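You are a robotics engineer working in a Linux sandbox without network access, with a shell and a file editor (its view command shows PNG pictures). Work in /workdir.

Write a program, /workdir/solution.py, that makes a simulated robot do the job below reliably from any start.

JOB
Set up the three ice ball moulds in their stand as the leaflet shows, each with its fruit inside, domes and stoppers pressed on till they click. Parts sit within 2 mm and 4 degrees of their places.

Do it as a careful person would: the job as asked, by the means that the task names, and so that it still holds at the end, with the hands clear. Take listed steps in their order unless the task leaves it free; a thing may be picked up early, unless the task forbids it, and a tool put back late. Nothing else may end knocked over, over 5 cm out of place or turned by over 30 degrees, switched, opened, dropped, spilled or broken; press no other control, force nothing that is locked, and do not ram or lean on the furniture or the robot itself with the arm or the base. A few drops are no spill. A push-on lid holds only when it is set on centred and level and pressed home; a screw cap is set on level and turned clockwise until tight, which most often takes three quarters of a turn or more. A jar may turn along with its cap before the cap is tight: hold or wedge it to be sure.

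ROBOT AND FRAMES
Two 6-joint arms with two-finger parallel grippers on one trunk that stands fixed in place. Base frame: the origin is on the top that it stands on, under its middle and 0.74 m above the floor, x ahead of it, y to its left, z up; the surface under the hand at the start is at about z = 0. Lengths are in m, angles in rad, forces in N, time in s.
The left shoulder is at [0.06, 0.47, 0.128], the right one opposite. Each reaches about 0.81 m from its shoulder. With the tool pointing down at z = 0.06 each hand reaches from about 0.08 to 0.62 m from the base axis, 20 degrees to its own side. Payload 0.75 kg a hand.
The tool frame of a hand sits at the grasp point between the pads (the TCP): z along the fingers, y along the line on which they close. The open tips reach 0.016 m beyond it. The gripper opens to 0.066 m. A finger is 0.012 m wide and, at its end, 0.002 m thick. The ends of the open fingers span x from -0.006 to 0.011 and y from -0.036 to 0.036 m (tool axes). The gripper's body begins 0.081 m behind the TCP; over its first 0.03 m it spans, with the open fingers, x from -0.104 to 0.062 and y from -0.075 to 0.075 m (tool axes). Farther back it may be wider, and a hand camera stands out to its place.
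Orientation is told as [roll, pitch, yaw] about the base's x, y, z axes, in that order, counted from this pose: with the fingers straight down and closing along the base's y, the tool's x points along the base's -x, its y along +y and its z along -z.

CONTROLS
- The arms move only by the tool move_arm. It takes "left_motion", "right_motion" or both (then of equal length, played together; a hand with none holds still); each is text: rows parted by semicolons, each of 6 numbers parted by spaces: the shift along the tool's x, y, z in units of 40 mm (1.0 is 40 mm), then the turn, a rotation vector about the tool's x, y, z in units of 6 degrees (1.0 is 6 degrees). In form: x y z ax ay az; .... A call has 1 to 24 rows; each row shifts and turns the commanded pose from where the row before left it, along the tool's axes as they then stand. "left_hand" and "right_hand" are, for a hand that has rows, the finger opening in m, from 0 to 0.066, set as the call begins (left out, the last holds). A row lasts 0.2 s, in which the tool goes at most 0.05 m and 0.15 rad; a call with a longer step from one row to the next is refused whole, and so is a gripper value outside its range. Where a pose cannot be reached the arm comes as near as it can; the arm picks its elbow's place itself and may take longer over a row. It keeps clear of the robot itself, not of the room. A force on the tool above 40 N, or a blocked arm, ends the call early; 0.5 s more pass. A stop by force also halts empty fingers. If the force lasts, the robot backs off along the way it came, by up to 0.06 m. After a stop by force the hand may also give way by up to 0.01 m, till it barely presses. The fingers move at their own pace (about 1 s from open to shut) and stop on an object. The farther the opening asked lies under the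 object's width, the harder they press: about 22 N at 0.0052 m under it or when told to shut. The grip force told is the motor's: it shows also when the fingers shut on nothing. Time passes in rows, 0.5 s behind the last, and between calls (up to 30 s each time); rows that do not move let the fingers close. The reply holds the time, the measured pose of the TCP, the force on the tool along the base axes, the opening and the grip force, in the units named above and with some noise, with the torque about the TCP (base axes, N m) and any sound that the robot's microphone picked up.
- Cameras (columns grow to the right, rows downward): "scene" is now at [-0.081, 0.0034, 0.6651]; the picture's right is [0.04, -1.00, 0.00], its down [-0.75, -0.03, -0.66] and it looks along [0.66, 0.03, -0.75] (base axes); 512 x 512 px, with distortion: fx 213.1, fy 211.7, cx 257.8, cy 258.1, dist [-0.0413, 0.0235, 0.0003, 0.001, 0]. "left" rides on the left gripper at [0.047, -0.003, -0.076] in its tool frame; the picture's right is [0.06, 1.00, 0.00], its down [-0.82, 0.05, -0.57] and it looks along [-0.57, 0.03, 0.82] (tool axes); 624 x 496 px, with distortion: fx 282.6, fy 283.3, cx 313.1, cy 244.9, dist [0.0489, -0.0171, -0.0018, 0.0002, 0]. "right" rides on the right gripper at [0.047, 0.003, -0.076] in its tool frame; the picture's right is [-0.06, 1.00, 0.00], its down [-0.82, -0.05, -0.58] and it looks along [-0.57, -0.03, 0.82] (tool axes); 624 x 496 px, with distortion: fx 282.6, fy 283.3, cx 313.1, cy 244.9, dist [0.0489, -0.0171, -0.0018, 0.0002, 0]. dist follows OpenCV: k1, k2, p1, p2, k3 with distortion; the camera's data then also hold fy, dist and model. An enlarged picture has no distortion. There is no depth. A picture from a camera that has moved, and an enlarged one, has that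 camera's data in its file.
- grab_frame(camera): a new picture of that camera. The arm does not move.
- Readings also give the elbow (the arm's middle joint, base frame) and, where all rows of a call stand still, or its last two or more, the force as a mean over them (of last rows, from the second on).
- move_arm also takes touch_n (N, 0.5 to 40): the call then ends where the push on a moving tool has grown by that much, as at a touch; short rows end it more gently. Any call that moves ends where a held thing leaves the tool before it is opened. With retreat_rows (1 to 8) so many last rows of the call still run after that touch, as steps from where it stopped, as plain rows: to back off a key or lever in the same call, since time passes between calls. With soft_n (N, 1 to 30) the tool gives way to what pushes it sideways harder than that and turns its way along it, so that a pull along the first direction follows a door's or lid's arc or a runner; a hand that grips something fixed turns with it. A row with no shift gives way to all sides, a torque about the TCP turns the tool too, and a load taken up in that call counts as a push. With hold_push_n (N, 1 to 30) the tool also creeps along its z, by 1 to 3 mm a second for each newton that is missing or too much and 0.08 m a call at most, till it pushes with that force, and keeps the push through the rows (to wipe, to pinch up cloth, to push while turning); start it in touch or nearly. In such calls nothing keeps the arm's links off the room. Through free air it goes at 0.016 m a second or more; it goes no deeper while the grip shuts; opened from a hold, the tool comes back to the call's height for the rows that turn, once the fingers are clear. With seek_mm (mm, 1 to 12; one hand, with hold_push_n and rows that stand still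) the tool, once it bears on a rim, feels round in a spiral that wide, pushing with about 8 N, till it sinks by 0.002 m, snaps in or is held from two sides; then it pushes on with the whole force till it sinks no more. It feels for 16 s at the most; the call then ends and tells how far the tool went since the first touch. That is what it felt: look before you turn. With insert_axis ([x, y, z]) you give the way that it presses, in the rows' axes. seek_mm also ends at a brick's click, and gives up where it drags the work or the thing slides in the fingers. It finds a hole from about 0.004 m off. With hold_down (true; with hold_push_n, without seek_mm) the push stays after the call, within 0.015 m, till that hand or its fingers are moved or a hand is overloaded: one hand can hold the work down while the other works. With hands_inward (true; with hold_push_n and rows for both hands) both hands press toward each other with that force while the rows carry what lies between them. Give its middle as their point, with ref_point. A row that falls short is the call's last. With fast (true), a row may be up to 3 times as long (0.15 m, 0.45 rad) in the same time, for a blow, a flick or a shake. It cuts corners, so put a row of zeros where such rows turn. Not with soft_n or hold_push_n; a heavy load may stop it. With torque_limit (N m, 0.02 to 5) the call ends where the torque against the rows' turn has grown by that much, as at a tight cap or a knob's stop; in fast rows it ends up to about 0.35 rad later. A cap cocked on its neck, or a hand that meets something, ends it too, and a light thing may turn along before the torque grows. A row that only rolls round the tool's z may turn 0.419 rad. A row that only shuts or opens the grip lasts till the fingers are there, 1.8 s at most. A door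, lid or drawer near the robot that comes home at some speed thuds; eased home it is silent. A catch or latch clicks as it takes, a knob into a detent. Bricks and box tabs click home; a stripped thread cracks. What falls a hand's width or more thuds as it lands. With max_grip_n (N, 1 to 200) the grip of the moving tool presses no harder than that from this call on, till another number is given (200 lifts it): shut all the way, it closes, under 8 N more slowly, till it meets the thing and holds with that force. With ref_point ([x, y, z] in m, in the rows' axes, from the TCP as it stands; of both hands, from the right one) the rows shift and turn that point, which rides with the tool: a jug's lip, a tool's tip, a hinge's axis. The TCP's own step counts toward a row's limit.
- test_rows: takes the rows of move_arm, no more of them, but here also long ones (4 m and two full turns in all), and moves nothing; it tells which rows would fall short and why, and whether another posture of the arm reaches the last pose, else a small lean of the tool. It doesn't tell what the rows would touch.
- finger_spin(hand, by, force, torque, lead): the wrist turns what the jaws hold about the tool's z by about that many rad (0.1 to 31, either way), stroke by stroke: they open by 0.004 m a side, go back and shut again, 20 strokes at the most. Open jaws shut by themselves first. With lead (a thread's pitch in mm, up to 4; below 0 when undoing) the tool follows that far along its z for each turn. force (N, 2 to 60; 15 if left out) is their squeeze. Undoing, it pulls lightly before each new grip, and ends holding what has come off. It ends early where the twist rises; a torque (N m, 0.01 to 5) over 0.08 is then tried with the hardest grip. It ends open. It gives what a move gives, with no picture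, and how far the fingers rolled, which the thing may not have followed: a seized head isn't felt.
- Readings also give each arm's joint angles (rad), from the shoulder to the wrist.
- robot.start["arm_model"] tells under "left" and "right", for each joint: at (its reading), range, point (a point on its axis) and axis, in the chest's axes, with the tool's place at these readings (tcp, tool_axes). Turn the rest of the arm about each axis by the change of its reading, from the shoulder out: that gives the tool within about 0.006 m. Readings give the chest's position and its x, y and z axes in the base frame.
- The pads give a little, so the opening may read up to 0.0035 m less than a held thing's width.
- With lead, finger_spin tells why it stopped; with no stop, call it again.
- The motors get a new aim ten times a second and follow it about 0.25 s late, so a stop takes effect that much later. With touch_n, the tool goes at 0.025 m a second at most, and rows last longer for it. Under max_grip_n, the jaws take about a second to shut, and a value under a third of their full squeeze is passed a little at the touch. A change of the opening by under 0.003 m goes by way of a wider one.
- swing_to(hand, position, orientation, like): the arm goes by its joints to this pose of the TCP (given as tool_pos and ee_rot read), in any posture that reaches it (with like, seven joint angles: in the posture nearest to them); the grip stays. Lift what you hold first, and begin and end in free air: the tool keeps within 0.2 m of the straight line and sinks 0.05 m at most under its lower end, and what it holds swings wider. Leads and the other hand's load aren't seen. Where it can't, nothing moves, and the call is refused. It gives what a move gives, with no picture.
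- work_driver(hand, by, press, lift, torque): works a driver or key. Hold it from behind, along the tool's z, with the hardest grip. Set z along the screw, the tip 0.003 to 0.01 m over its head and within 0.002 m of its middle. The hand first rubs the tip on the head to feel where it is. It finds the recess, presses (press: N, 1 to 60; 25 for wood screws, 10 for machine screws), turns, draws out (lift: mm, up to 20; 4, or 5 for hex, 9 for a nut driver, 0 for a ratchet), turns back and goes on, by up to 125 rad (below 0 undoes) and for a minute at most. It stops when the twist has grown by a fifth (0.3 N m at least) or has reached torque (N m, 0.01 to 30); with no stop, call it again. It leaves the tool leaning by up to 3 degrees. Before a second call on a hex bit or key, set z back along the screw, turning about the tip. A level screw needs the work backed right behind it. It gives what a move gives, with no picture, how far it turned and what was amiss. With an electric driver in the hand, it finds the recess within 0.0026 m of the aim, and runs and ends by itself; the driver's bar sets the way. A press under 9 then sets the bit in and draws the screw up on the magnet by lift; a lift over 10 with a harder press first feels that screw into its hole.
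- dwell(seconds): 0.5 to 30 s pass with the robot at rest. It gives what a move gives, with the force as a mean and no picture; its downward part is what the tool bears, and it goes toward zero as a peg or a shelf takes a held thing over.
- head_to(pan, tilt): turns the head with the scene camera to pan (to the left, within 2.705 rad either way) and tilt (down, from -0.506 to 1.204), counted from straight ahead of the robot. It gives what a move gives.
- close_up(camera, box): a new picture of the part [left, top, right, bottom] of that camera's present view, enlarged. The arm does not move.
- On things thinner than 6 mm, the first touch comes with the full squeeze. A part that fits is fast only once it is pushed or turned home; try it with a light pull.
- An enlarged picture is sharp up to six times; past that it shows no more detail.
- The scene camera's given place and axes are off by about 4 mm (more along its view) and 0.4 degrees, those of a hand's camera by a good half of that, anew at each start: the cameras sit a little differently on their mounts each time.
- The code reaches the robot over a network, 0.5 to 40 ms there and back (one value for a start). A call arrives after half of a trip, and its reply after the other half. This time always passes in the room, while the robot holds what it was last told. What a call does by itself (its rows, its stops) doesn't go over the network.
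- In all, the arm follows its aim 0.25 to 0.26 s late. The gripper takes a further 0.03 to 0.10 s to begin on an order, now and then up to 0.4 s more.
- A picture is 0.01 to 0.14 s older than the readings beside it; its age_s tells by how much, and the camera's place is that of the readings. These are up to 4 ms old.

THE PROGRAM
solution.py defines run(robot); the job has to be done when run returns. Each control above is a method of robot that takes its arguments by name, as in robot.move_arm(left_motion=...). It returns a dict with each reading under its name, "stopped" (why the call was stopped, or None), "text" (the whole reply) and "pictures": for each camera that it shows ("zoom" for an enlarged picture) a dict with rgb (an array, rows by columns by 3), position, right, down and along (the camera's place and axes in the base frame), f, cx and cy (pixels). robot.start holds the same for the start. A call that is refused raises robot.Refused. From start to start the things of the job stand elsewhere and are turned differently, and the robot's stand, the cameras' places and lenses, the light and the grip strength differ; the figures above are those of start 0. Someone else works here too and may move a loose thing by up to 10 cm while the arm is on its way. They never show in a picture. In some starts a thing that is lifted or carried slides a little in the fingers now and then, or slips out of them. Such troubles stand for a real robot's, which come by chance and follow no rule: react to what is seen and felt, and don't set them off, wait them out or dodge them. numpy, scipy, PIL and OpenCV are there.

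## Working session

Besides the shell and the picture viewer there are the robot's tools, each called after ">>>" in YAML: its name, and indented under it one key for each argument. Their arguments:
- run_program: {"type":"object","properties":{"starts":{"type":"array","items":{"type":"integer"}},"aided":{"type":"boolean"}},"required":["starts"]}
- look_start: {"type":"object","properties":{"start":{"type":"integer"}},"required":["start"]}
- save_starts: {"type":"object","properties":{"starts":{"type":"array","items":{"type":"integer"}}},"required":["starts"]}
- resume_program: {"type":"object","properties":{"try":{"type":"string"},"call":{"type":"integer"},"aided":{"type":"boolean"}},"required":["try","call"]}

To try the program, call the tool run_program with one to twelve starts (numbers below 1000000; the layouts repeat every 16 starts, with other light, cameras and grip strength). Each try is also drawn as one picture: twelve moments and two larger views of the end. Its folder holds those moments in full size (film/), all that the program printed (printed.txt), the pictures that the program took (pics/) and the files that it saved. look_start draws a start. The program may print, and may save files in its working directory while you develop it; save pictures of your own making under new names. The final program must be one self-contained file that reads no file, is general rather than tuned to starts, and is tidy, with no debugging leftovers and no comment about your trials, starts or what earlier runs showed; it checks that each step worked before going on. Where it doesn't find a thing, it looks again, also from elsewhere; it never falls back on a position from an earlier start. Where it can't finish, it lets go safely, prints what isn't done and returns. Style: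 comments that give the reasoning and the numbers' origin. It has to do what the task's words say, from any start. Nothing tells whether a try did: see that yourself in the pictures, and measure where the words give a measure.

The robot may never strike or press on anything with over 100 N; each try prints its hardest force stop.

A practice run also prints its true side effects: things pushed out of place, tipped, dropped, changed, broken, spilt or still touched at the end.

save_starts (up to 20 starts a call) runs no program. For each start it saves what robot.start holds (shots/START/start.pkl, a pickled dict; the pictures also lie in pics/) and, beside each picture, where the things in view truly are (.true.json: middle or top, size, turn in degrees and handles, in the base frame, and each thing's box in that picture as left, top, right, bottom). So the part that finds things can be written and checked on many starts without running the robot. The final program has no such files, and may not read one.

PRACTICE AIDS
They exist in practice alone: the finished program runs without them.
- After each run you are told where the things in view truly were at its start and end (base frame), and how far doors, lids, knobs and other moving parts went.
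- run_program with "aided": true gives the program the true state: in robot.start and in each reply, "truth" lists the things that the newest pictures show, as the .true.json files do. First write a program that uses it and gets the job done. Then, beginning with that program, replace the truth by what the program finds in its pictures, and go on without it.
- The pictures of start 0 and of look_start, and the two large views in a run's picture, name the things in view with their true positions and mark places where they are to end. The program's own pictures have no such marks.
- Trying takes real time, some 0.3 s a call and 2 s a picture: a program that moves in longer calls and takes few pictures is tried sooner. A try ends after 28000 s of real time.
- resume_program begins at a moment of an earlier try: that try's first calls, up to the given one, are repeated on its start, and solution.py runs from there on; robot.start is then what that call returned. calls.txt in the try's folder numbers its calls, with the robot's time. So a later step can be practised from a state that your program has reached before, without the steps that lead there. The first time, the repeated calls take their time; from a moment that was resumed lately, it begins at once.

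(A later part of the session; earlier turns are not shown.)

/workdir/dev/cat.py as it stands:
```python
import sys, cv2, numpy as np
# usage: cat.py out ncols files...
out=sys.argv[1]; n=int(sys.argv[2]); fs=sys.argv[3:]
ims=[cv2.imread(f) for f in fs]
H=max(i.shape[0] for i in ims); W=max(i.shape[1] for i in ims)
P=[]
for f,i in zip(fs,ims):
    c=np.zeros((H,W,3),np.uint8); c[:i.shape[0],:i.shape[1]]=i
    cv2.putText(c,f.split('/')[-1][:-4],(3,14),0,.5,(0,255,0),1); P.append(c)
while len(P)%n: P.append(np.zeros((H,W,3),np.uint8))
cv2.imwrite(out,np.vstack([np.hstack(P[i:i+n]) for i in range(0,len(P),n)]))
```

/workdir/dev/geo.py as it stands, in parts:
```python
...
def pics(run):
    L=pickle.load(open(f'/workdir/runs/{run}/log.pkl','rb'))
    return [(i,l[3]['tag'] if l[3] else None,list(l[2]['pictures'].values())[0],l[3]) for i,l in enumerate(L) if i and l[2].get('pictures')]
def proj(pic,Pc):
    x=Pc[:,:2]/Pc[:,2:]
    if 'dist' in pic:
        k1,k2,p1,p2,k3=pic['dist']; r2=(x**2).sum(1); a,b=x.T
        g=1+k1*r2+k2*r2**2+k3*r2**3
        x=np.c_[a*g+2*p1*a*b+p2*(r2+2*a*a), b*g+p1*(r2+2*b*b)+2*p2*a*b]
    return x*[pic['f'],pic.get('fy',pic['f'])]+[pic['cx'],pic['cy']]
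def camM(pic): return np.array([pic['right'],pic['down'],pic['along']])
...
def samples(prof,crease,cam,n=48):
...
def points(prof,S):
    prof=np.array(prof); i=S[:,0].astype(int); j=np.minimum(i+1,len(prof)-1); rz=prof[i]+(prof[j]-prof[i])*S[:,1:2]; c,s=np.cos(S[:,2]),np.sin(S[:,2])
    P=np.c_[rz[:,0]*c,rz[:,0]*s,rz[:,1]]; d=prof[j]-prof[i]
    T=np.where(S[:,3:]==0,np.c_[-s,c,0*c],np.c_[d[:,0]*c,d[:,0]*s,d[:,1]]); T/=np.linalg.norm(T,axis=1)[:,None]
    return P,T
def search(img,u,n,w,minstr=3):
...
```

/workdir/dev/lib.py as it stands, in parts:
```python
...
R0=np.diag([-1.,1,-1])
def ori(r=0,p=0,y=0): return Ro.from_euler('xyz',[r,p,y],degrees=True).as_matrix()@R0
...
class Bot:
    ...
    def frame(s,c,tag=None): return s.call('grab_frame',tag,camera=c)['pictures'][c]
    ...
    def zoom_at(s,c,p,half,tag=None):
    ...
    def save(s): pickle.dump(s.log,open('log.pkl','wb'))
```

```bash
cd /workdir/dev; cat > g1.py <<'E'
from geo import *
import sys
PP={i:p for i,tag,p,_ in pics('004_start0')}
def cup(a):
    R=28.5; H,ri,dz,rb=a
    return [(0,0),(R,0),(R,H),(ri,H),(ri,H-dz),(rb,H-dz),(17,12),(0,5)],[1,2,3,4,5]
def dome(a):
    R=28.5; rs,z1,z2,rd,rn,zn,H,rh,ch,bul,cs=a
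    A=np.array([rd,z2]);B=np.array([rn,zn]); d=B-A; nn=np.array([d[1],-d[0]])/np.hypot(*d)
    arc=[tuple(A+d*t+nn*bul*4*t*(1-t)) for t in np.arange(1,6)/6]
    p=[(0,24),(17,17),(23.5,0),(rs-cs,0),(rs,cs),(rs,z1),(R,z1),(R,z2),(rd,z2)]+arc+[(rn,zn),(rn,H),(rh+ch,H),(rh,H-ch),(rh,26),(0,26)]
    return p,[3,4,5,6,7,8,14,15,16]
def stop(a):
    H=23; rp,z1,R,z2,rt,c=a
    return [(0,0),(rp-c,0),(rp,c),(rp,z1),(R,z1),(R,z2),(rt,H),(0,H)],[1,4,5,6]
kind=sys.argv[1]
fn,a0,views={'cup':(cup,[36,25.7,6.5,24],[(15,[182,120,0],None),(19,[182,120,0],None)]),
 'dome':(dome,[25.3,6,14,23.5,10,29,41,4.8,.6,2.3,1.2],[(6,[386,7,0],None),(10,[386,7,0],None),(43,[252,-6,234],[0,-1,.17]),(42,[252,-6,234],[0,-1,.17])]),
 'stop':(stop,[4.8,8,8.6,21.5,7,.8],[(24,[193,-140,0],None),(28,[193,-140,0],None)])}[kind]
a=np.array(a0,float); poses=[]
def teal(im):
    im=im.astype(float); return (im[...,1]>im[...,0]*1.4+5)&(im[...,2]>im[...,0]*1.3)&(im[...,1]>.7*im[...,2])
for i,p,ax in views:
    pic=PP[i]; M=camM(pic); ax=np.array(ax if ax else [0,0,1.]); ax/=np.linalg.norm(ax)
    R=M@Ro.align_vectors([ax],[[0,0,1]])[0].as_matrix(); t=M@(np.array(p)-pic['position']*1000)
    m=teal(pic['rgb']).astype(np.uint8); n,lab,st,cen=cv2.connectedComponentsWithStats(m); k=1+np.argmax(st[1:,4])
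    if i==43: k=lab[300,200]
    prof,cr=fn(a)
    for it in range(4):
        ph=np.arange(60)*np.pi/30; P=np.array([[r*np.cos(x),r*np.sin(x),z] for r,z in prof for x in ph]); u=proj(pic,P@R.T+t)
        lo,hi=u.min(0),u.max(0); t*= (hi-lo).sum()/st[k,2:4].sum() if i!=43 else 1
        u=proj(pic,P@R.T+t); lo,hi=u.min(0),u.max(0); t[:2]+=(st[k,:2]+st[k,2:4]/2-(lo+hi)/2)*t[2]/pic['f']
    poses.append((R,t))
for w in (14,12,10,8,8,6,6,5,4,3,3,2,2):
    prof,cr=fn(a); D=[]
    for (i,_,_),(R,t) in zip(views,poses):
        pic=PP[i]; S=samples(prof,cr,-R.T@t,72); P,T=points(prof,S); u=proj(pic,P@R.T+t); d=proj(pic,(P+.1*T)@R.T+t)-u; n=np.c_[-d[:,1],d[:,0]]; n/=np.linalg.norm(n,axis=1)[:,None]
        off,ok=search(pic['rgb'].astype(float),u,n,w); D.append((pic,S[ok],(u+n*off[:,None])[ok],n[ok]))
    def res(x):
        prof,_=fn(x[:len(a)]); out=[(x[:len(a)]-a0)*(30 if w>8 else .5)]
        for j,(pic,S,q,n) in enumerate(D):
            R,t=poses[j]; y=x[len(a)+5*j:][:5]; R=R@Ro.from_rotvec([y[0],y[1],0]).as_matrix()
            out.append(((proj(pic,points(prof,S)[0]@R.T+t+y[2:])-q)*n).sum(1))
        return np.concatenate(out)
    s=least_squares(res,np.r_[a,np.zeros(5*len(D))],loss='cauchy',f_scale=w/4); x=s.x
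    for j in range(len(D)):
        R,t=poses[j]; y=x[len(a)+5*j:][:5]; poses[j]=(R@Ro.from_rotvec([y[0],y[1],0]).as_matrix(),t+y[2:])
    a=x[:len(a)]
print(kind,a.round(2),np.median(abs(s.fun)))
ims=[]
for (i,p,_),(R,t),(pic,S,q,n) in zip(views,poses,D):
    M=camM(pic); print(i,(M.T@t+pic['position']*1000).round(1),p,np.degrees(M.T@R[:,2]).round(1))
    im=cv2.resize(pic['rgb'],None,fx=2,fy=2,interpolation=cv2.INTER_CUBIC); prof,cr=fn(a); u=proj(pic,points(prof,samples(prof,cr,-R.T@t,72))[0]@R.T+t)
    for x in u*2+.5: cv2.circle(im,tuple(np.round(x).astype(int)),1,(255,0,0),-1)
    c=np.clip((u.mean(0)*2-380).astype(int),0,230); ims.append(im[c[1]:c[1]+760,c[0]:c[0]+760])
cv2.imwrite(f'../view/g_{kind}.png',np.hstack(ims)[...,::-1])
E
for k in cup dome stop; do python3 g1.py $k; done; python3 -c "
import cv2,numpy as np
d=cv2.imread('../view/g_dome.png');c=cv2.imread('../view/g_cup.png');s=cv2.imread('../view/g_stop.png')
cv2.imwrite('../view/a.png',cv2.resize(np.vstack([d,np.hstack([c,s])]),None,fx=.65,fy=.65,interpolation=cv2.INTER_AREA))"
```

```text
cup [41.24 25.5   7.57 25.52] 0.24328200461139415
15 [186.3 115.2 -12.5] [182, 120, 0] [-1.7  0.4 57.3]
19 [180.1 111.6  -0.6] [182, 120, 0] [-0.3  0.5 57.3]
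dome [24.29  6.94 15.93 23.54 11.02 27.98 41.01  5.19  0.99  2.12 -0.  ] 0.25275831739679866
6 [387.7   4.8  -3.7] [386, 7, 0] [-0.3  1.3 57.3]
10 [383.    8.9  -4.4] [386, 7, 0] [-1.5  0.9 57.3]
43 [248.2  -4.7 233.8] [252, -6, 234] [ -2.1 -56.4  10. ]
42 [254.2  -6.2 228.3] [252, -6, 234] [  0.  -57.3   0.8]
stop [ 4.9   8.8   8.84 20.79  7.63  0.98] 0.5162329083330572
24 [ 196.7 -141.2   -3.4] [193, -140, 0] [-1.2 -0.2 57.3]
28 [ 190.2 -134.7   -2.2] [193, -140, 0] [-1.1  1.7 57.3]
```

View /workdir/view/a.png

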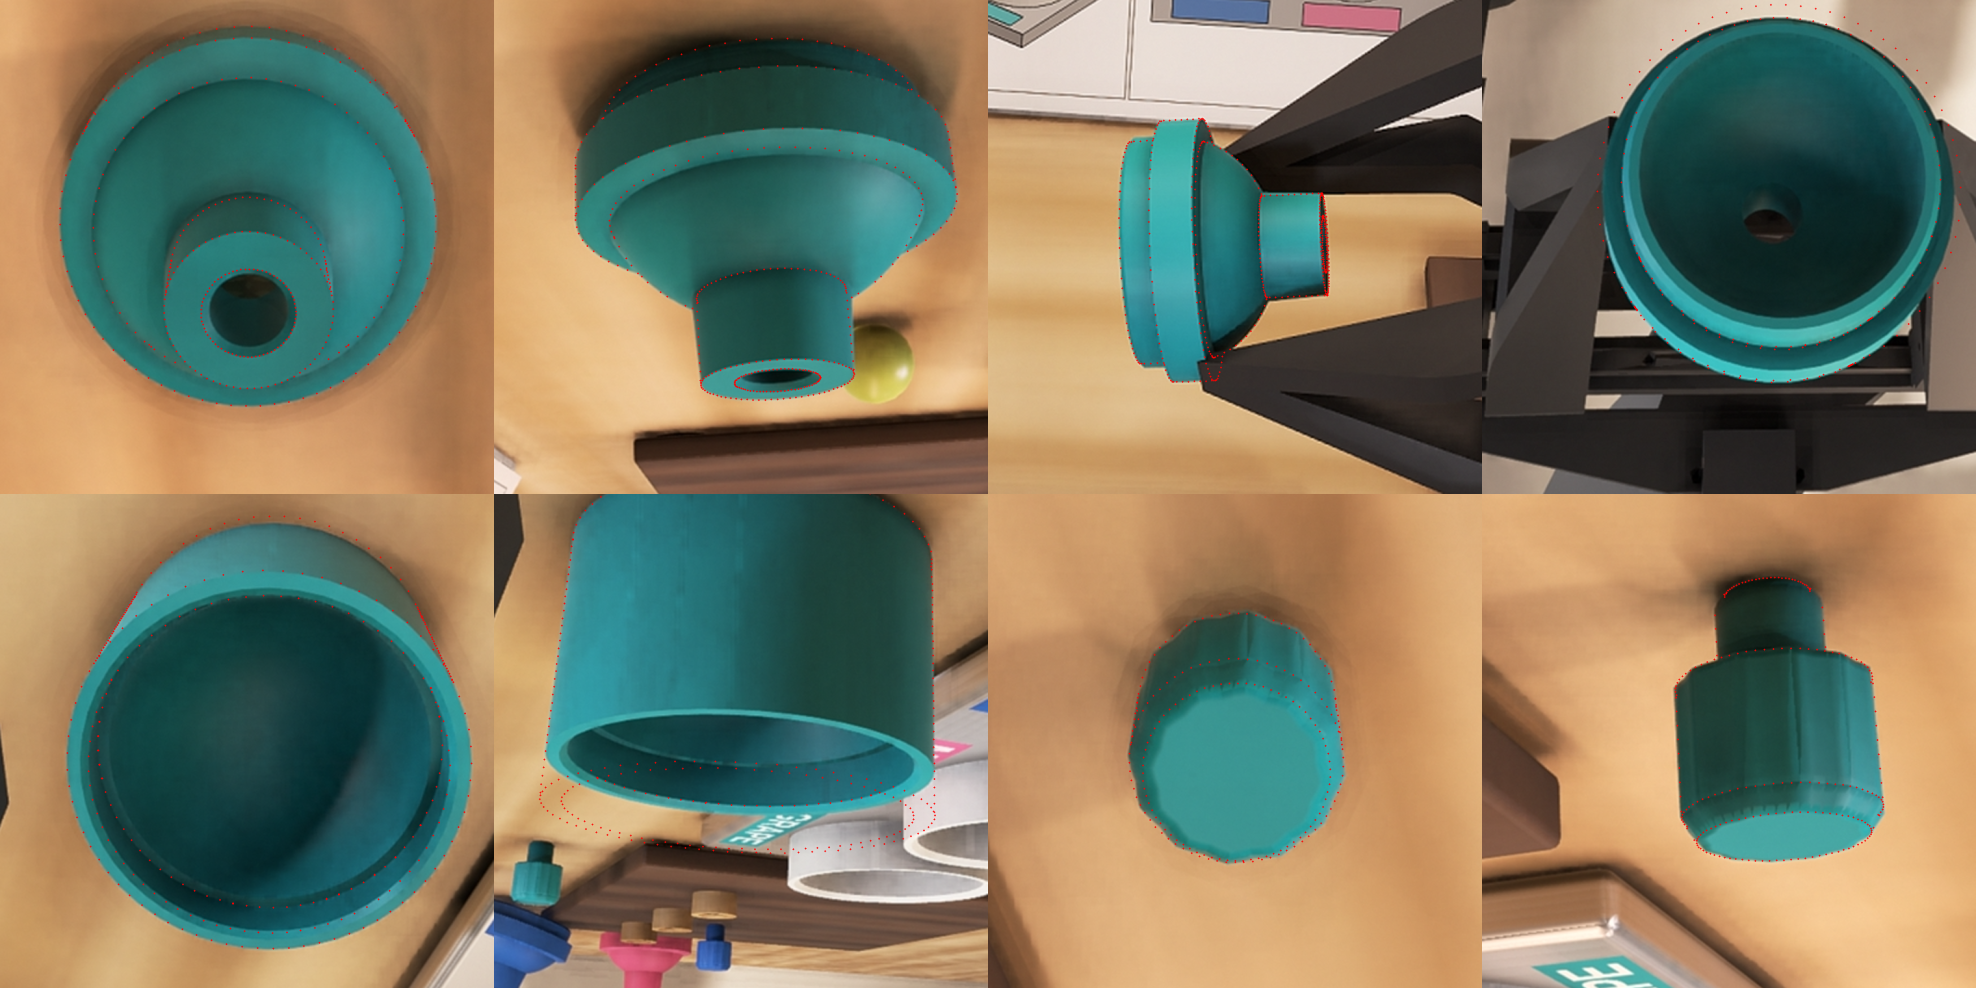

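```bash
cd /workdir/dev; sed -i 's/n,lab,st,cen=cv2.connectedComponentsWithStats(m)/n,lab,st,cen=cv2.connectedComponentsWithStats(cv2.morphologyEx(m,cv2.MORPH_OPEN,cv2.getStructuringElement(2,(41,41))) if kind=="cup" else m)/; s/(cup,\[36,25.7,6.5,24\]/(cup,[36,25.5,8,24]/' g1.py; python3 g1.py cup
cd /workdir; cat > solution.py <<'E'
import sys; sys.path.insert(0,'/workdir/dev')
from lib import *
def run(robot):
    b=Bot(robot)
    try: go(b)
    finally: b.save()
def go(b):
    S=np.array([t['centre'] for t in robot_truth(b) if 'stand' in t['name']][0]); S[2]=0
    b.go('left',[.3,.38,.2],R0); b.go('right',[.3,-.35,.2],R0)
    b.zoom_at('scene',S,.15,'stand')
    b.zoom_at('scene',[S[0],.05,0],.5,'table')
    rng=np.random.default_rng(0)
    for h in('right','left'):
        # same pose reached from six sides
        p=S+[0,0,.12]
        b.go(h,p+[0,0,.05],R0)
        for d in np.vstack([np.eye(3),-np.eye(3)]):
            b.go(h,p+d*.03,R0); b.go(h,p,R0); b.frame(h,'rep')
        for k in range(14):
            yaw=rng.uniform(-60,60)+(30 if h=='right' else -30); pit=rng.uniform(-35,20); rol=rng.uniform(-20,20)
            R=ori(rol,pit,yaw); look=R@np.array([-.33,0,.94])
            q=S+[rng.uniform(-.03,.03),rng.uniform(-.05,.05),0]-R[:,2]*rng.uniform(.11,.19)
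            b.go(h,q,R); b.frame(h,'var')
        b.go(h,[.3,.38 if h=='left' else -.35,.2],R0)
def robot_truth(b): return b.robot.start['truth']
E
```

```text
cup [34.62 26.59  8.92 26.12] 0.15832088166111002
15 [186.1 115.3  -5.7] [182, 120, 0] [-1.6  0.1 57.3]
19 [180.2 111.6  -0.6] [182, 120, 0] [-0.4  0.5 57.3]
```

>>> run_program:
  starts: [5,6]
  aided: true

```text
start 5: the program ran to its end; ended at 93 s after 100 calls; force stops 0; side effects: none; picture: runs/005_start5/film.png
truly, at the start (base frame, m): mould cup middle [0.207, 0.253, 0.023], turned -146.0 degrees; cherry middle [0.239, 0.36, 0.022], turned -9.0 degrees; mould cup middle [0.272, 0.473, 0.018], turned -34.0 degrees; melon ball middle [0.202, 0.104, 0.012], turned 73.0 degrees; mould cup middle [0.315, 0.231, 0.029], turned 144.0 degrees; green grape middle [0.183, 0.17, 0.01], turned 103.0 degrees; mould dome middle [0.4, -0.364, 0.028], turned -151.0 degrees; mould stopper middle [0.241, -0.11, 0.012], turned 43.0 degrees; mould dome middle [0.406, -0.237, 0.032], turned 63.0 degrees; mould stopper middle [0.193, -0.017, 0.012], turned 166.0 degrees; mould dome middle [0.207, -0.22, 0.021], turned 64.0 degrees; mould stopper middle [0.366, 0.062, 0.012], turned 79.0 degrees; dome board middle [0.341, -0.239, 0.01], turned -93.0 degrees; ice mould stand middle [0.28, 0.05, 0.012], turned -90.0 degrees; fruit board middle [0.337, 0.308, 0.007], turned -93.0 degrees; ice ball moulds leaflet middle [0.613, 0.082, 0.133], turned -90.0 degrees
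truly, at the end (base frame, m): mould cup middle [0.207, 0.253, 0.023], turned -146.0 degrees; cherry middle [0.239, 0.36, 0.022], turned -9.0 degrees; mould cup middle [0.272, 0.473, 0.018], turned -34.0 degrees; melon ball middle [0.202, 0.104, 0.012], turned 73.0 degrees; mould cup middle [0.315, 0.231, 0.029], turned 144.0 degrees; green grape middle [0.183, 0.17, 0.01], turned 103.0 degrees; mould dome middle [0.4, -0.364, 0.028], turned -151.0 degrees; mould stopper middle [0.241, -0.11, 0.012], turned 43.0 degrees; mould dome middle [0.406, -0.237, 0.032], turned 63.0 degrees; mould stopper middle [0.193, -0.017, 0.012], turned 166.0 degrees; mould dome middle [0.207, -0.22, 0.021], turned 64.0 degrees; mould stopper middle [0.366, 0.062, 0.012], turned 79.0 degrees; dome board middle [0.341, -0.239, 0.01], turned -93.0 degrees; ice mould stand middle [0.28, 0.05, 0.012], turned -90.0 degrees; fruit board middle [0.337, 0.308, 0.007], turned -93.0 degrees; cocktail napkin middle [0.105, 0.698, 0.015], its own corners [[0.082, 0.72, 0.004], [0.071, 0.82, 0.001], [0.094, 0.636, 0.033], [0.187, 0.652, 0.001]], 32% lying open
STOP stopped in row 10 (right hand): the arm was blocked (upper arm on something outside); the commanded pose is now the measured one

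start 6: the program ran to its end; ended at 93 s after 100 calls; force stops 0; side effects: none; picture: runs/005_start6/film.png
truly, at the start (base frame, m): mould cup middle [0.27, 0.475, 0.018], turned -90.0 degrees; cherry middle [0.088, 0.199, 0.011], turned 27.0 degrees; mould cup middle [0.305, 0.164, 0.018], turned -16.0 degrees; melon ball middle [0.245, 0.4, 0.023], turned -127.0 degrees; mould cup middle [0.098, 0.337, 0.018], turned -37.0 degrees; green grape middle [0.27, 0.352, 0.021], turned -174.0 degrees; mould dome middle [0.085, -0.293, 0.021], turned 154.0 degrees; mould stopper middle [0.17, -0.33, 0.023], turned -96.0 degrees; mould dome middle [0.3, -0.133, 0.032], turned 44.0 degrees; mould stopper middle [0.152, -0.249, 0.023], turned -26.0 degrees; mould dome middle [0.103, -0.188, 0.028], turned 158.0 degrees; mould stopper middle [0.342, 0.04, 0.012], turned 125.0 degrees; ice mould stand middle [0.18, 0.05, 0.012], turned -90.0 degrees; ice ball moulds leaflet middle [0.504, 0.067, 0.133], turned -89.0 degrees; dome board middle [0.22, -0.226, 0.01], turned -84.0 degrees; fruit board middle [0.228, 0.318, 0.007], turned -90.0 degrees
truly, at the end (base frame, m): mould cup middle [0.27, 0.475, 0.018], turned -90.0 degrees; cherry middle [0.088, 0.199, 0.011], turned 27.0 degrees; mould cup middle [0.305, 0.164, 0.018], turned -16.0 degrees; melon ball middle [0.245, 0.4, 0.023], turned -127.0 degrees; mould cup middle [0.098, 0.337, 0.018], turned -37.0 degrees; green grape middle [0.27, 0.352, 0.021], turned -174.0 degrees; mould dome middle [0.085, -0.293, 0.021], turned 154.0 degrees; mould stopper middle [0.17, -0.33, 0.023], turned -96.0 degrees; mould dome middle [0.3, -0.133, 0.032], turned 44.0 degrees; mould stopper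 middle [0.152, -0.249, 0.023], turned -26.0 degrees; mould dome middle [0.103, -0.188, 0.028], turned 158.0 degrees; mould stopper middle [0.342, 0.04, 0.012], turned 125.0 degrees; dome board middle [0.22, -0.226, 0.01], turned -84.0 degrees; fruit board middle [0.228, 0.318, 0.007], turned -90.0 degrees; checked tea towel middle [0.167, 0.699, 0.019], its own corners [[0.254, 0.665, 0.01], [0.18, 0.741, 0.001], [0.074, 0.782, 0.001], [0.184, 0.634, 0.042]], 20% lying open; cocktail napkin middle [0.005, 0.698, 0.015], its own corners [[-0.018, 0.72, 0.004], [-0.029, 0.82, 0.001], [-0.006, 0.636, 0.033], [0.087, 0.652, 0.001]], 32% lying open
STOP stopped in row 12 (right hand): the arm was blocked; the commanded pose is now the measured one
```

```bash
cd /workdir; ls -la --time-style=full-iso runs/*/solution.py runs/*/log.pkl
```

```text
-rw-r--r-- 1 agent agent     2575 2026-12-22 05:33:49.940067068 +0000 runs/003_start0/solution.py
-rw-r--r-- 1 agent agent 19144205 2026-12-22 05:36:59.612982164 +0000 runs/004_start0/log.pkl
-rw-r--r-- 1 agent agent     1498 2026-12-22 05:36:05.418655688 +0000 runs/004_start0/solution.py
-rw-r--r-- 1 agent agent 41798416 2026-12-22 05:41:24.248988856 +0000 runs/005_start5/log.pkl
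-rw-r--r-- 1 agent agent     1097 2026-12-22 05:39:27.668516952 +0000 runs/005_start5/solution.py
-rw-r--r-- 1 agent agent 41792615 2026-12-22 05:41:26.908988923 +0000 runs/005_start6/log.pkl
-rw-r--r-- 1 agent agent     1097 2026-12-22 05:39:28.986419161 +0000 runs/005_start6/solution.py
```

```bash
cd /workdir; df -h . | tail -1; python3 - <<'E'
import pickle,numpy as np
from scipy.spatial.transform import Rotation as Ro
for run in('005_start5','005_start6'):
    L=pickle.load(open(f'runs/{run}/log.pkl','rb'))
    for i,l in enumerate(L):
        if l[2].get('stopped'):
            print(run,i,l[3]['cmd']['right'][0],Ro.from_matrix(l[3]['cmd']['right'][1]@np.diag([-1,1,-1])).as_euler('xyz',degrees=True)); print(l[2]['text'][:900])
    print([i for i,l in enumerate(L) if l[3] and l[3]['tag']=='rep'])
E
python3 dev/cat.py view/a.png 3 $(ls runs/005_start5/pics/*.png | sed -n '4p;5p;6p;13p;14p;15p') $(ls runs/005_start6/pics/*.png | sed -n '4p;5p;26p')
```

```text
/dev/vda        252G  1.6G   80G   2% /
005_start5 52 [ 0.3  -0.35  0.2 ] [0. 0. 0.]
time: 44.6
left_tool_pos: [0.2983, 0.3795, 0.1989]
left_ee_rot: [-0.007, 0.007, 0.002]
left_ft_force: [1.9, 0.3, 0.4]
left_moment: [0.08, 0.08, 0.0]
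left_gripper_width: 0.0659
left_gripper_force: 0.1
left_joint angles: [0.356, -0.335, 0.0, 2.014, 0.009, 1.466, 0.354]
left_elbow: [0.0182, 0.4828, 0.43]
right_tool_pos: [0.178, -0.2554, 0.1429]
right_ee_rot: [0.031, -0.299, 0.321]
right_ft_force: [-1.1, -0.9, -1.4]
right_moment: [-0.03, 0.05, -0.05]
right_gripper_width: 0.0663
right_gripper_force: 0.0
right_joint angles: [1.246, -0.482, 0.0, 2.349, -0.248, 1.079, 1.014]
right_elbow: [0.0309, -0.5523, 0.4232]
right joints allow a turn about the tool's z of: [1.92, -4.014]
the right upper arm leant on something, up to 62 N
chest position: [0.0, -0.0002, 0.128]
chest axes: [[1.0, -0.0001, 0.0], [0.0001, 1.0, 0.0], [0.0, 0.0, 1.0]]
head pan, tilt: [0.093, 1.119]
hardest press of base, trunk or 
[8, 11, 14, 17, 20, 23, 56, 59, 62, 65, 68, 71]
005_start6 52 [ 0.3  -0.35  0.2 ] [0. 0. 0.]
time: 44.4
left_tool_pos: [0.3001, 0.3797, 0.1991]
left_ee_rot: [0.0, 0.0, 0.0]
left_ft_force: [0.9, 0.0, 0.2]
left_moment: [-0.01, -0.03, -0.01]
left_gripper_width: 0.066
left_gripper_force: 0.1
left_joint angles: [0.36, -0.333, 0.0, 2.011, 0.0, 1.464, 0.36]
left_elbow: [0.0198, 0.4859, 0.4321]
right_tool_pos: [0.2113, -0.3118, 0.1423]
right_ee_rot: [0.11, -0.151, 0.14]
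right_ft_force: [0.6, -2.0, -1.1]
right_moment: [-0.06, 0.12, 0.02]
right_gripper_width: 0.0661
right_gripper_force: 0.0
right_joint angles: [0.815, -0.559, 0.0, 2.384, -0.009, 1.129, 0.668]
right_elbow: [-0.014, -0.5486, 0.4141]
right joints allow a turn about the tool's z of: [2.269, -3.665]
the right upper arm leant on something, up to 20 N
chest position: [0.0, -0.0, 0.1279]
chest axes: [[1.0, -0.0001, 0.0], [0.0001, 1.0, 0.0], [0.0, 0.0, 1.0]]
head pan, tilt: [0.112, 1.019]
stops so far: 1
stopped in row 12 (right h
[8, 11, 14, 17, 20, 23, 56, 59, 62, 65, 68, 71]
```

View /workdir/view/a.png

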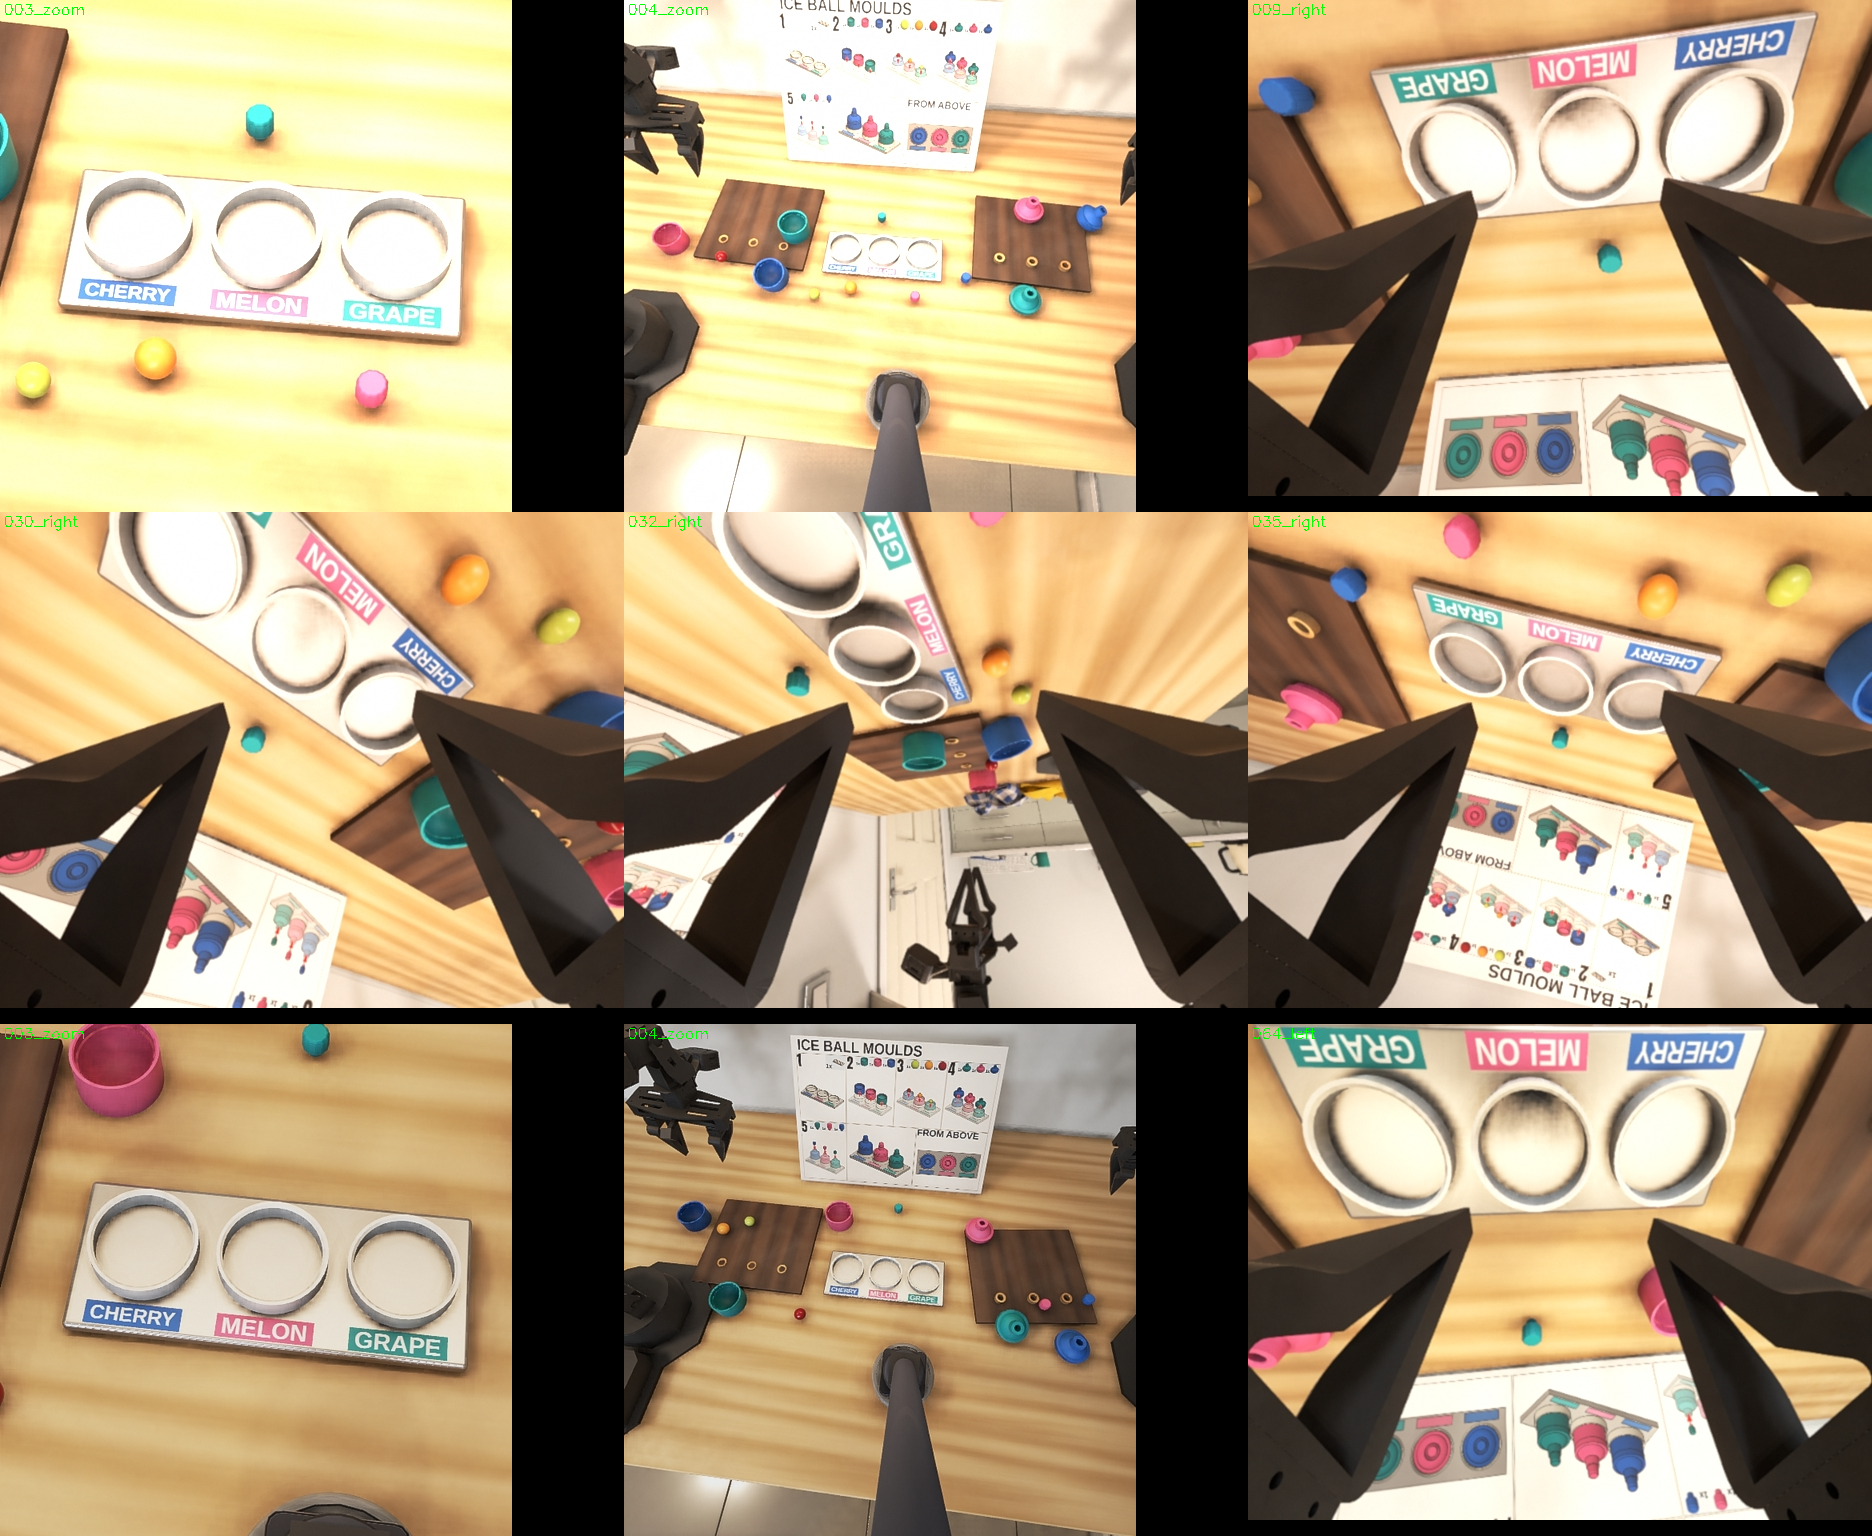

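View /workdir/runs/005_start5/film.png

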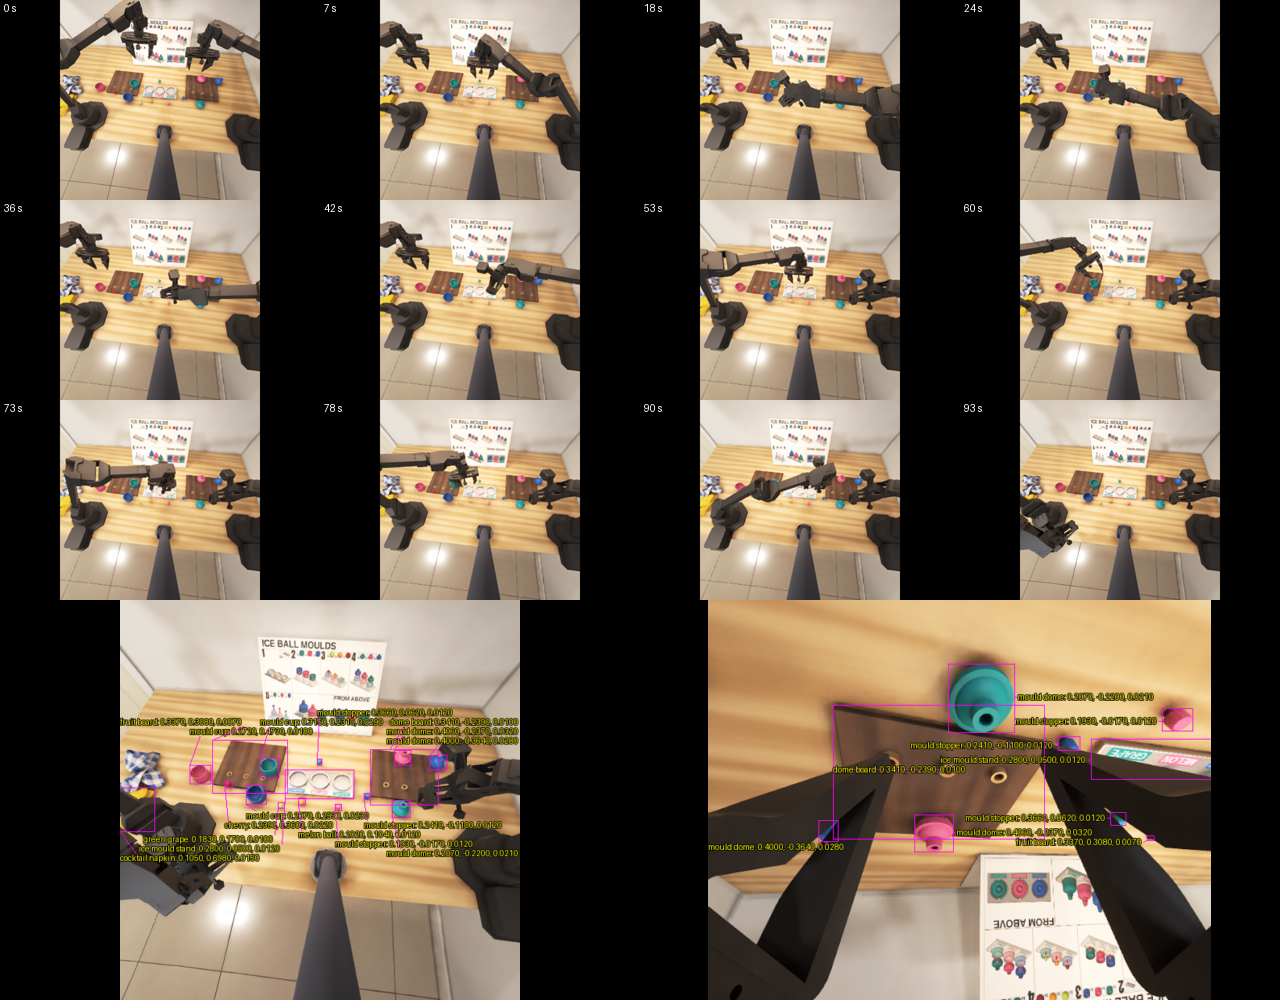

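```bash
cd /workdir/dev; cat > g2.py <<'E'
from geo import *
R0=np.diag([-1.,1,-1])
for run in ('005_start5','005_start6'):
    L=pickle.load(open(f'../runs/{run}/log.pkl','rb'))
    for i,l in enumerate(L):
        if l[0]=='move_arm':
            h='left' if 'left_motion' in l[1] else 'right'; r=l[2]; p,R=l[3]['cmd'][h]
            e=(np.array(r[h+'_tool_pos'])-p)*1e3; er=Ro.from_matrix(Ro.from_euler('xyz',r[h+'_ee_rot']).as_matrix()@R0@R.T).as_rotvec(degrees=True)
            if run[-1]=='5' and (i<25 or i>72): print(i,h,p.round(3),e.round(1),er.round(1),r[h+'_joint angles'], [x for x in r['text'].split('\n') if ':' not in x])
# top-down views with wall
ims=[]
for s in (0,3,4,6,11,15):
    d=pickle.load(open(f'../shots/{s}/start.pkl','rb')); pic=d['pictures']['scene']
    X,Y=np.meshgrid(np.arange(.9,-.3,-.003),np.arange(.9,-.9,-.003),indexing='ij'); P=np.c_[X.ravel(),Y.ravel(),0*X.ravel()]
    u=proj(pic,(P-pic['position'])@camM(pic).T).reshape(*X.shape,2).astype(np.float32)
    im=cv2.remap(pic['rgb'],u[...,0],u[...,1],1)
    for y in(-.6,-.7): cv2.line(im,(int((.9-y)/.003),0),(int((.9-y)/.003),400),(255,0,0),1)
    ims.append(im)
cv2.imwrite('../view/a.png',np.vstack([np.hstack(ims[:3]),np.hstack(ims[3:])])[...,::-1])
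E
python3 g2.py
```

```text
1 left [0.3  0.38 0.2 ] [ 0.  -1.1 -0.8] [-0.2  0.5  0.1] [0.358, -0.326, 0.0, 2.005, 0.007, 1.471, 0.356] []
2 right [ 0.3  -0.35  0.2 ] [1.6 1.3 0.1] [ 0.3  0.2 -0.2] [0.461, -0.286, 0.0, 1.967, 0.007, 1.463, 0.463] []
5 right [0.28 0.05 0.17] [  1.5 -11.7   1.9] [ 0.  -0.1  0.1] [1.161, 0.93, 0.0, 0.257, -0.002, 1.955, 1.157] []
6 right [0.31 0.05 0.12] [  1.7 -10.9  -3.2] [-0.5  0.1 -0.3] [1.112, 0.916, 0.0, 0.475, -0.002, 1.759, 1.115] []
7 right [0.28 0.05 0.12] [ -0.2  -9.7 -11.6] [-1.2  0.4  0.4] [1.164, 0.824, 0.0, 0.681, -0.002, 1.66, 1.157] []
9 right [0.28 0.08 0.12] [  1.1 -20.4   0.3] [-0.2 -0.1 -0. ] [1.176, 1.03, 0.0, 0.241, -0.002, 1.874, 1.173] []
10 right [0.28 0.05 0.12] [  0.2 -19.9 -10.3] [-1.2  0.3 -0.2] [1.157, 0.766, 0.0, 0.784, -0.002, 1.614, 1.159] []
12 right [0.28 0.05 0.15] [ -0.5 -20.9  -8.9] [-1.   0.3 -0.1] [1.157, 0.768, 0.0, 0.674, -0.002, 1.717, 1.159] []
13 right [0.28 0.05 0.12] [ -0.3 -20.8 -11.8] [-1.4  0.4 -0.2] [1.157, 0.764, 0.0, 0.792, -0.002, 1.611, 1.159] []
15 right [0.25 0.05 0.12] [ -1.  -20.2 -10.6] [-1.2  0.3  0.3] [1.21, 0.7, 0.0, 0.902, -0.002, 1.56, 1.204] []
16 right [0.28 0.05 0.12] [  1.7 -22.7   1.5] [-0.2 -0.1 -0.5] [1.152, 0.731, 0.0, 0.806, -0.002, 1.606, 1.159] []
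18 right [0.28 0.02 0.12] [  0.3 -20.1  -7.8] [-1.   0.3 -0.3] [1.133, 0.623, 0.0, 1.03, -0.002, 1.506, 1.138] []
19 right [0.28 0.05 0.12] [  0.  -23.7   1.4] [-0.2 -0.1  0.1] [1.154, 0.724, 0.0, 0.819, -0.002, 1.6, 1.152] []
21 right [0.28 0.05 0.09] [  1.5 -21.    5.4] [ 0.2 -0.3  0.1] [1.154, 0.735, 0.0, 0.89, -0.002, 1.513, 1.152] []
22 right [0.28 0.05 0.12] [  0.6 -22.5  -2.8] [-0.4 -0.   0.1] [1.154, 0.735, 0.0, 0.813, -0.002, 1.599, 1.152] []
24 right [0.168 0.078 0.163] [ -1.8 -19.5 -12. ] [-1.3 -0.2 -0.1] [1.543, 0.649, 0.0, 0.929, -0.473, 1.555, 0.791] []
74 left [0.331 0.176 0.167] [-23.5  10.7 -17.4] [-0.9  0.7  5.6] [0.621, -0.024, 0.0, 1.944, 0.508, 1.101, 0.941] ['the right upper arm leant on something, up to 7 N']
76 left [0.278 0.    0.117] [-5.4  5.6 -8.1] [-1.4 -0.1  6.1] [1.234, 0.888, 0.0, 0.607, -0.262, 1.955, -0.023] ['the right upper arm leant on something, up to 4 N']
78 left [0.328 0.079 0.175] [-13.1  11.3 -18.7] [-0.3  0.5  5.7] [0.836, 0.337, 0.0, 1.388, 0.333, 1.422, 1.014] ['the right upper arm leant on something, up to 6 N']
80 left [0.244 0.061 0.11 ] [-10.9   2.  -10.3] [-1.2 -0.1  6.1] [1.21, 0.377, 0.0, 1.484, -0.093, 1.339, -0.15] []
82 left [0.241 0.05  0.109] [-9.1  2.6 -9.1] [-1.3 -0.5  5.5] [1.255, 0.543, 0.0, 1.239, -0.173, 1.609, 1.401] []
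84 left [0.237 0.017 0.12 ] [ -6.3   1.9 -18.2] [-0.1 -0.   6.5] [1.363, 0.49, 0.0, 1.34, -0.386, 1.365, 0.749] []
86 left [0.201 0.081 0.138] [-12.4  -1.8 -15.8] [-0.4 -0.2  5.9] [1.464, 0.126, 0.0, 1.85, -0.517, 1.058, 2.037] ['the right upper arm leant on something, up to 4 N']
88 left [0.26  0.104 0.158] [-15.6   6.8 -15.8] [-0.7 -0.7  5.9] [1.117, 0.073, 0.0, 1.782, -0.047, 1.11, 1.356] []
90 left [0.26  0.068 0.118] [-12.2   5.3  -9.9] [-1.5 -0.   5.4] [1.236, 0.36, 0.0, 1.504, -0.243, 1.347, 1.84] ['the right upper arm leant on something, up to 5 N']
92 left [0.369 0.054 0.162] [-11.9  16.9  -9.7] [-1.2 -0.3  6.2] [0.785, 0.635, 0.0, 0.932, 0.375, 1.747, 0.246] []
94 left [0.336 0.069 0.154] [-11.6  12.5 -18.4] [-0.4  0.7  5.8] [0.805, 0.38, 0.0, 1.412, 0.414, 1.347, -0.773] []
96 left [ 0.208 -0.021  0.123] [-2.3 -1.3 -8.1] [-1.3 -0.3  5.6] [1.417, 1.049, 0.0, 0.316, -0.419, 2.143, 1.824] []
98 left [ 0.299 -0.032  0.166] [-61.2  11.2 -43. ] [  1.3 -32.   39.5] [1.309, 1.031, 0.0, 0.274, -0.265, 2.122, 1.401] []
100 left [0.3  0.38 0.2 ] [-323.2  -93.4 -112.8] [  0.3 -31.9  39.3] [2.257, -0.066, 0.0, 2.253, -0.264, 1.443, 3.06] ['the right upper arm leant on something, up to 8 N']
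```

View /workdir/view/a.png

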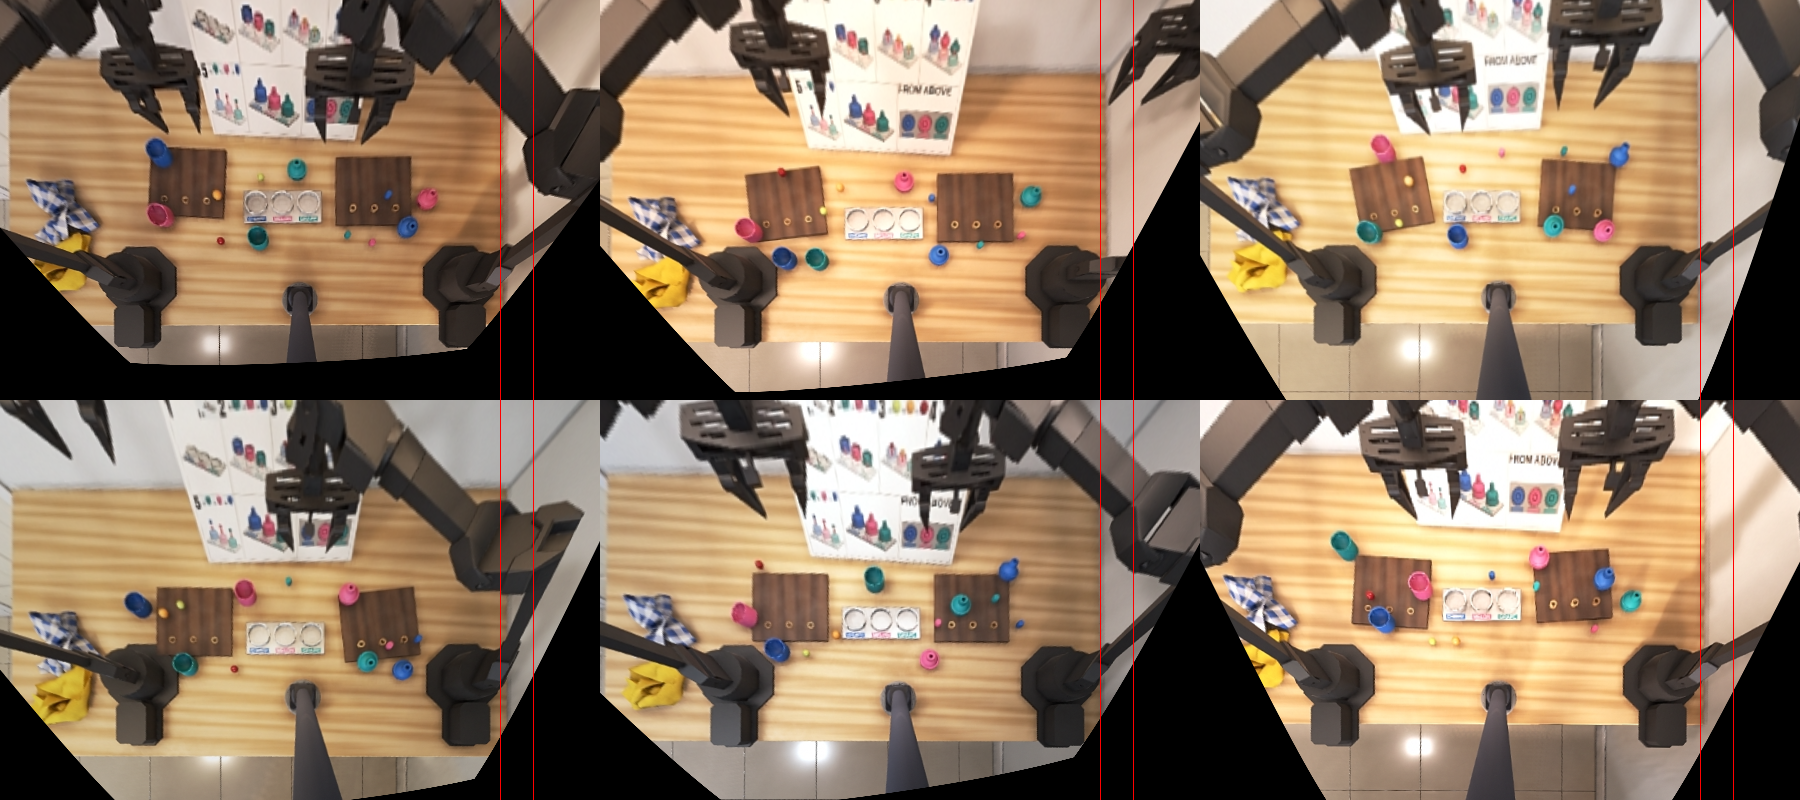

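```bash
cd /workdir/dev; cat > g3.py <<'E'
from geo import *
PP=pics('005_start6')
# rectified views of the stand at label height
ims=[]
for pic in (PP[0][2],PP[22][2]):
  for z in (.008,.024):
    X,Y=np.meshgrid(np.arange(.245,.115,-.0002),np.arange(.18,-.08,-.0002),indexing='ij'); P=np.c_[X.ravel(),Y.ravel(),z+0*X.ravel()]
    u=proj(pic,(P-pic['position'])@camM(pic).T).reshape(*X.shape,2).astype(np.float32)
    im=cv2.remap(pic['rgb'],u[...,0],u[...,1],2)
    for k in range(0,1300,50): cv2.line(im,(k,0),(k,8),(255,0,0),1); cv2.line(im,(0,k),(8,k),(255,0,0),1)
    ims.append(im)
cv2.imwrite('../view/a.png',np.vstack(ims[:2])[...,::-1])
E
python3 g3.py
```

```text
(no output)
```

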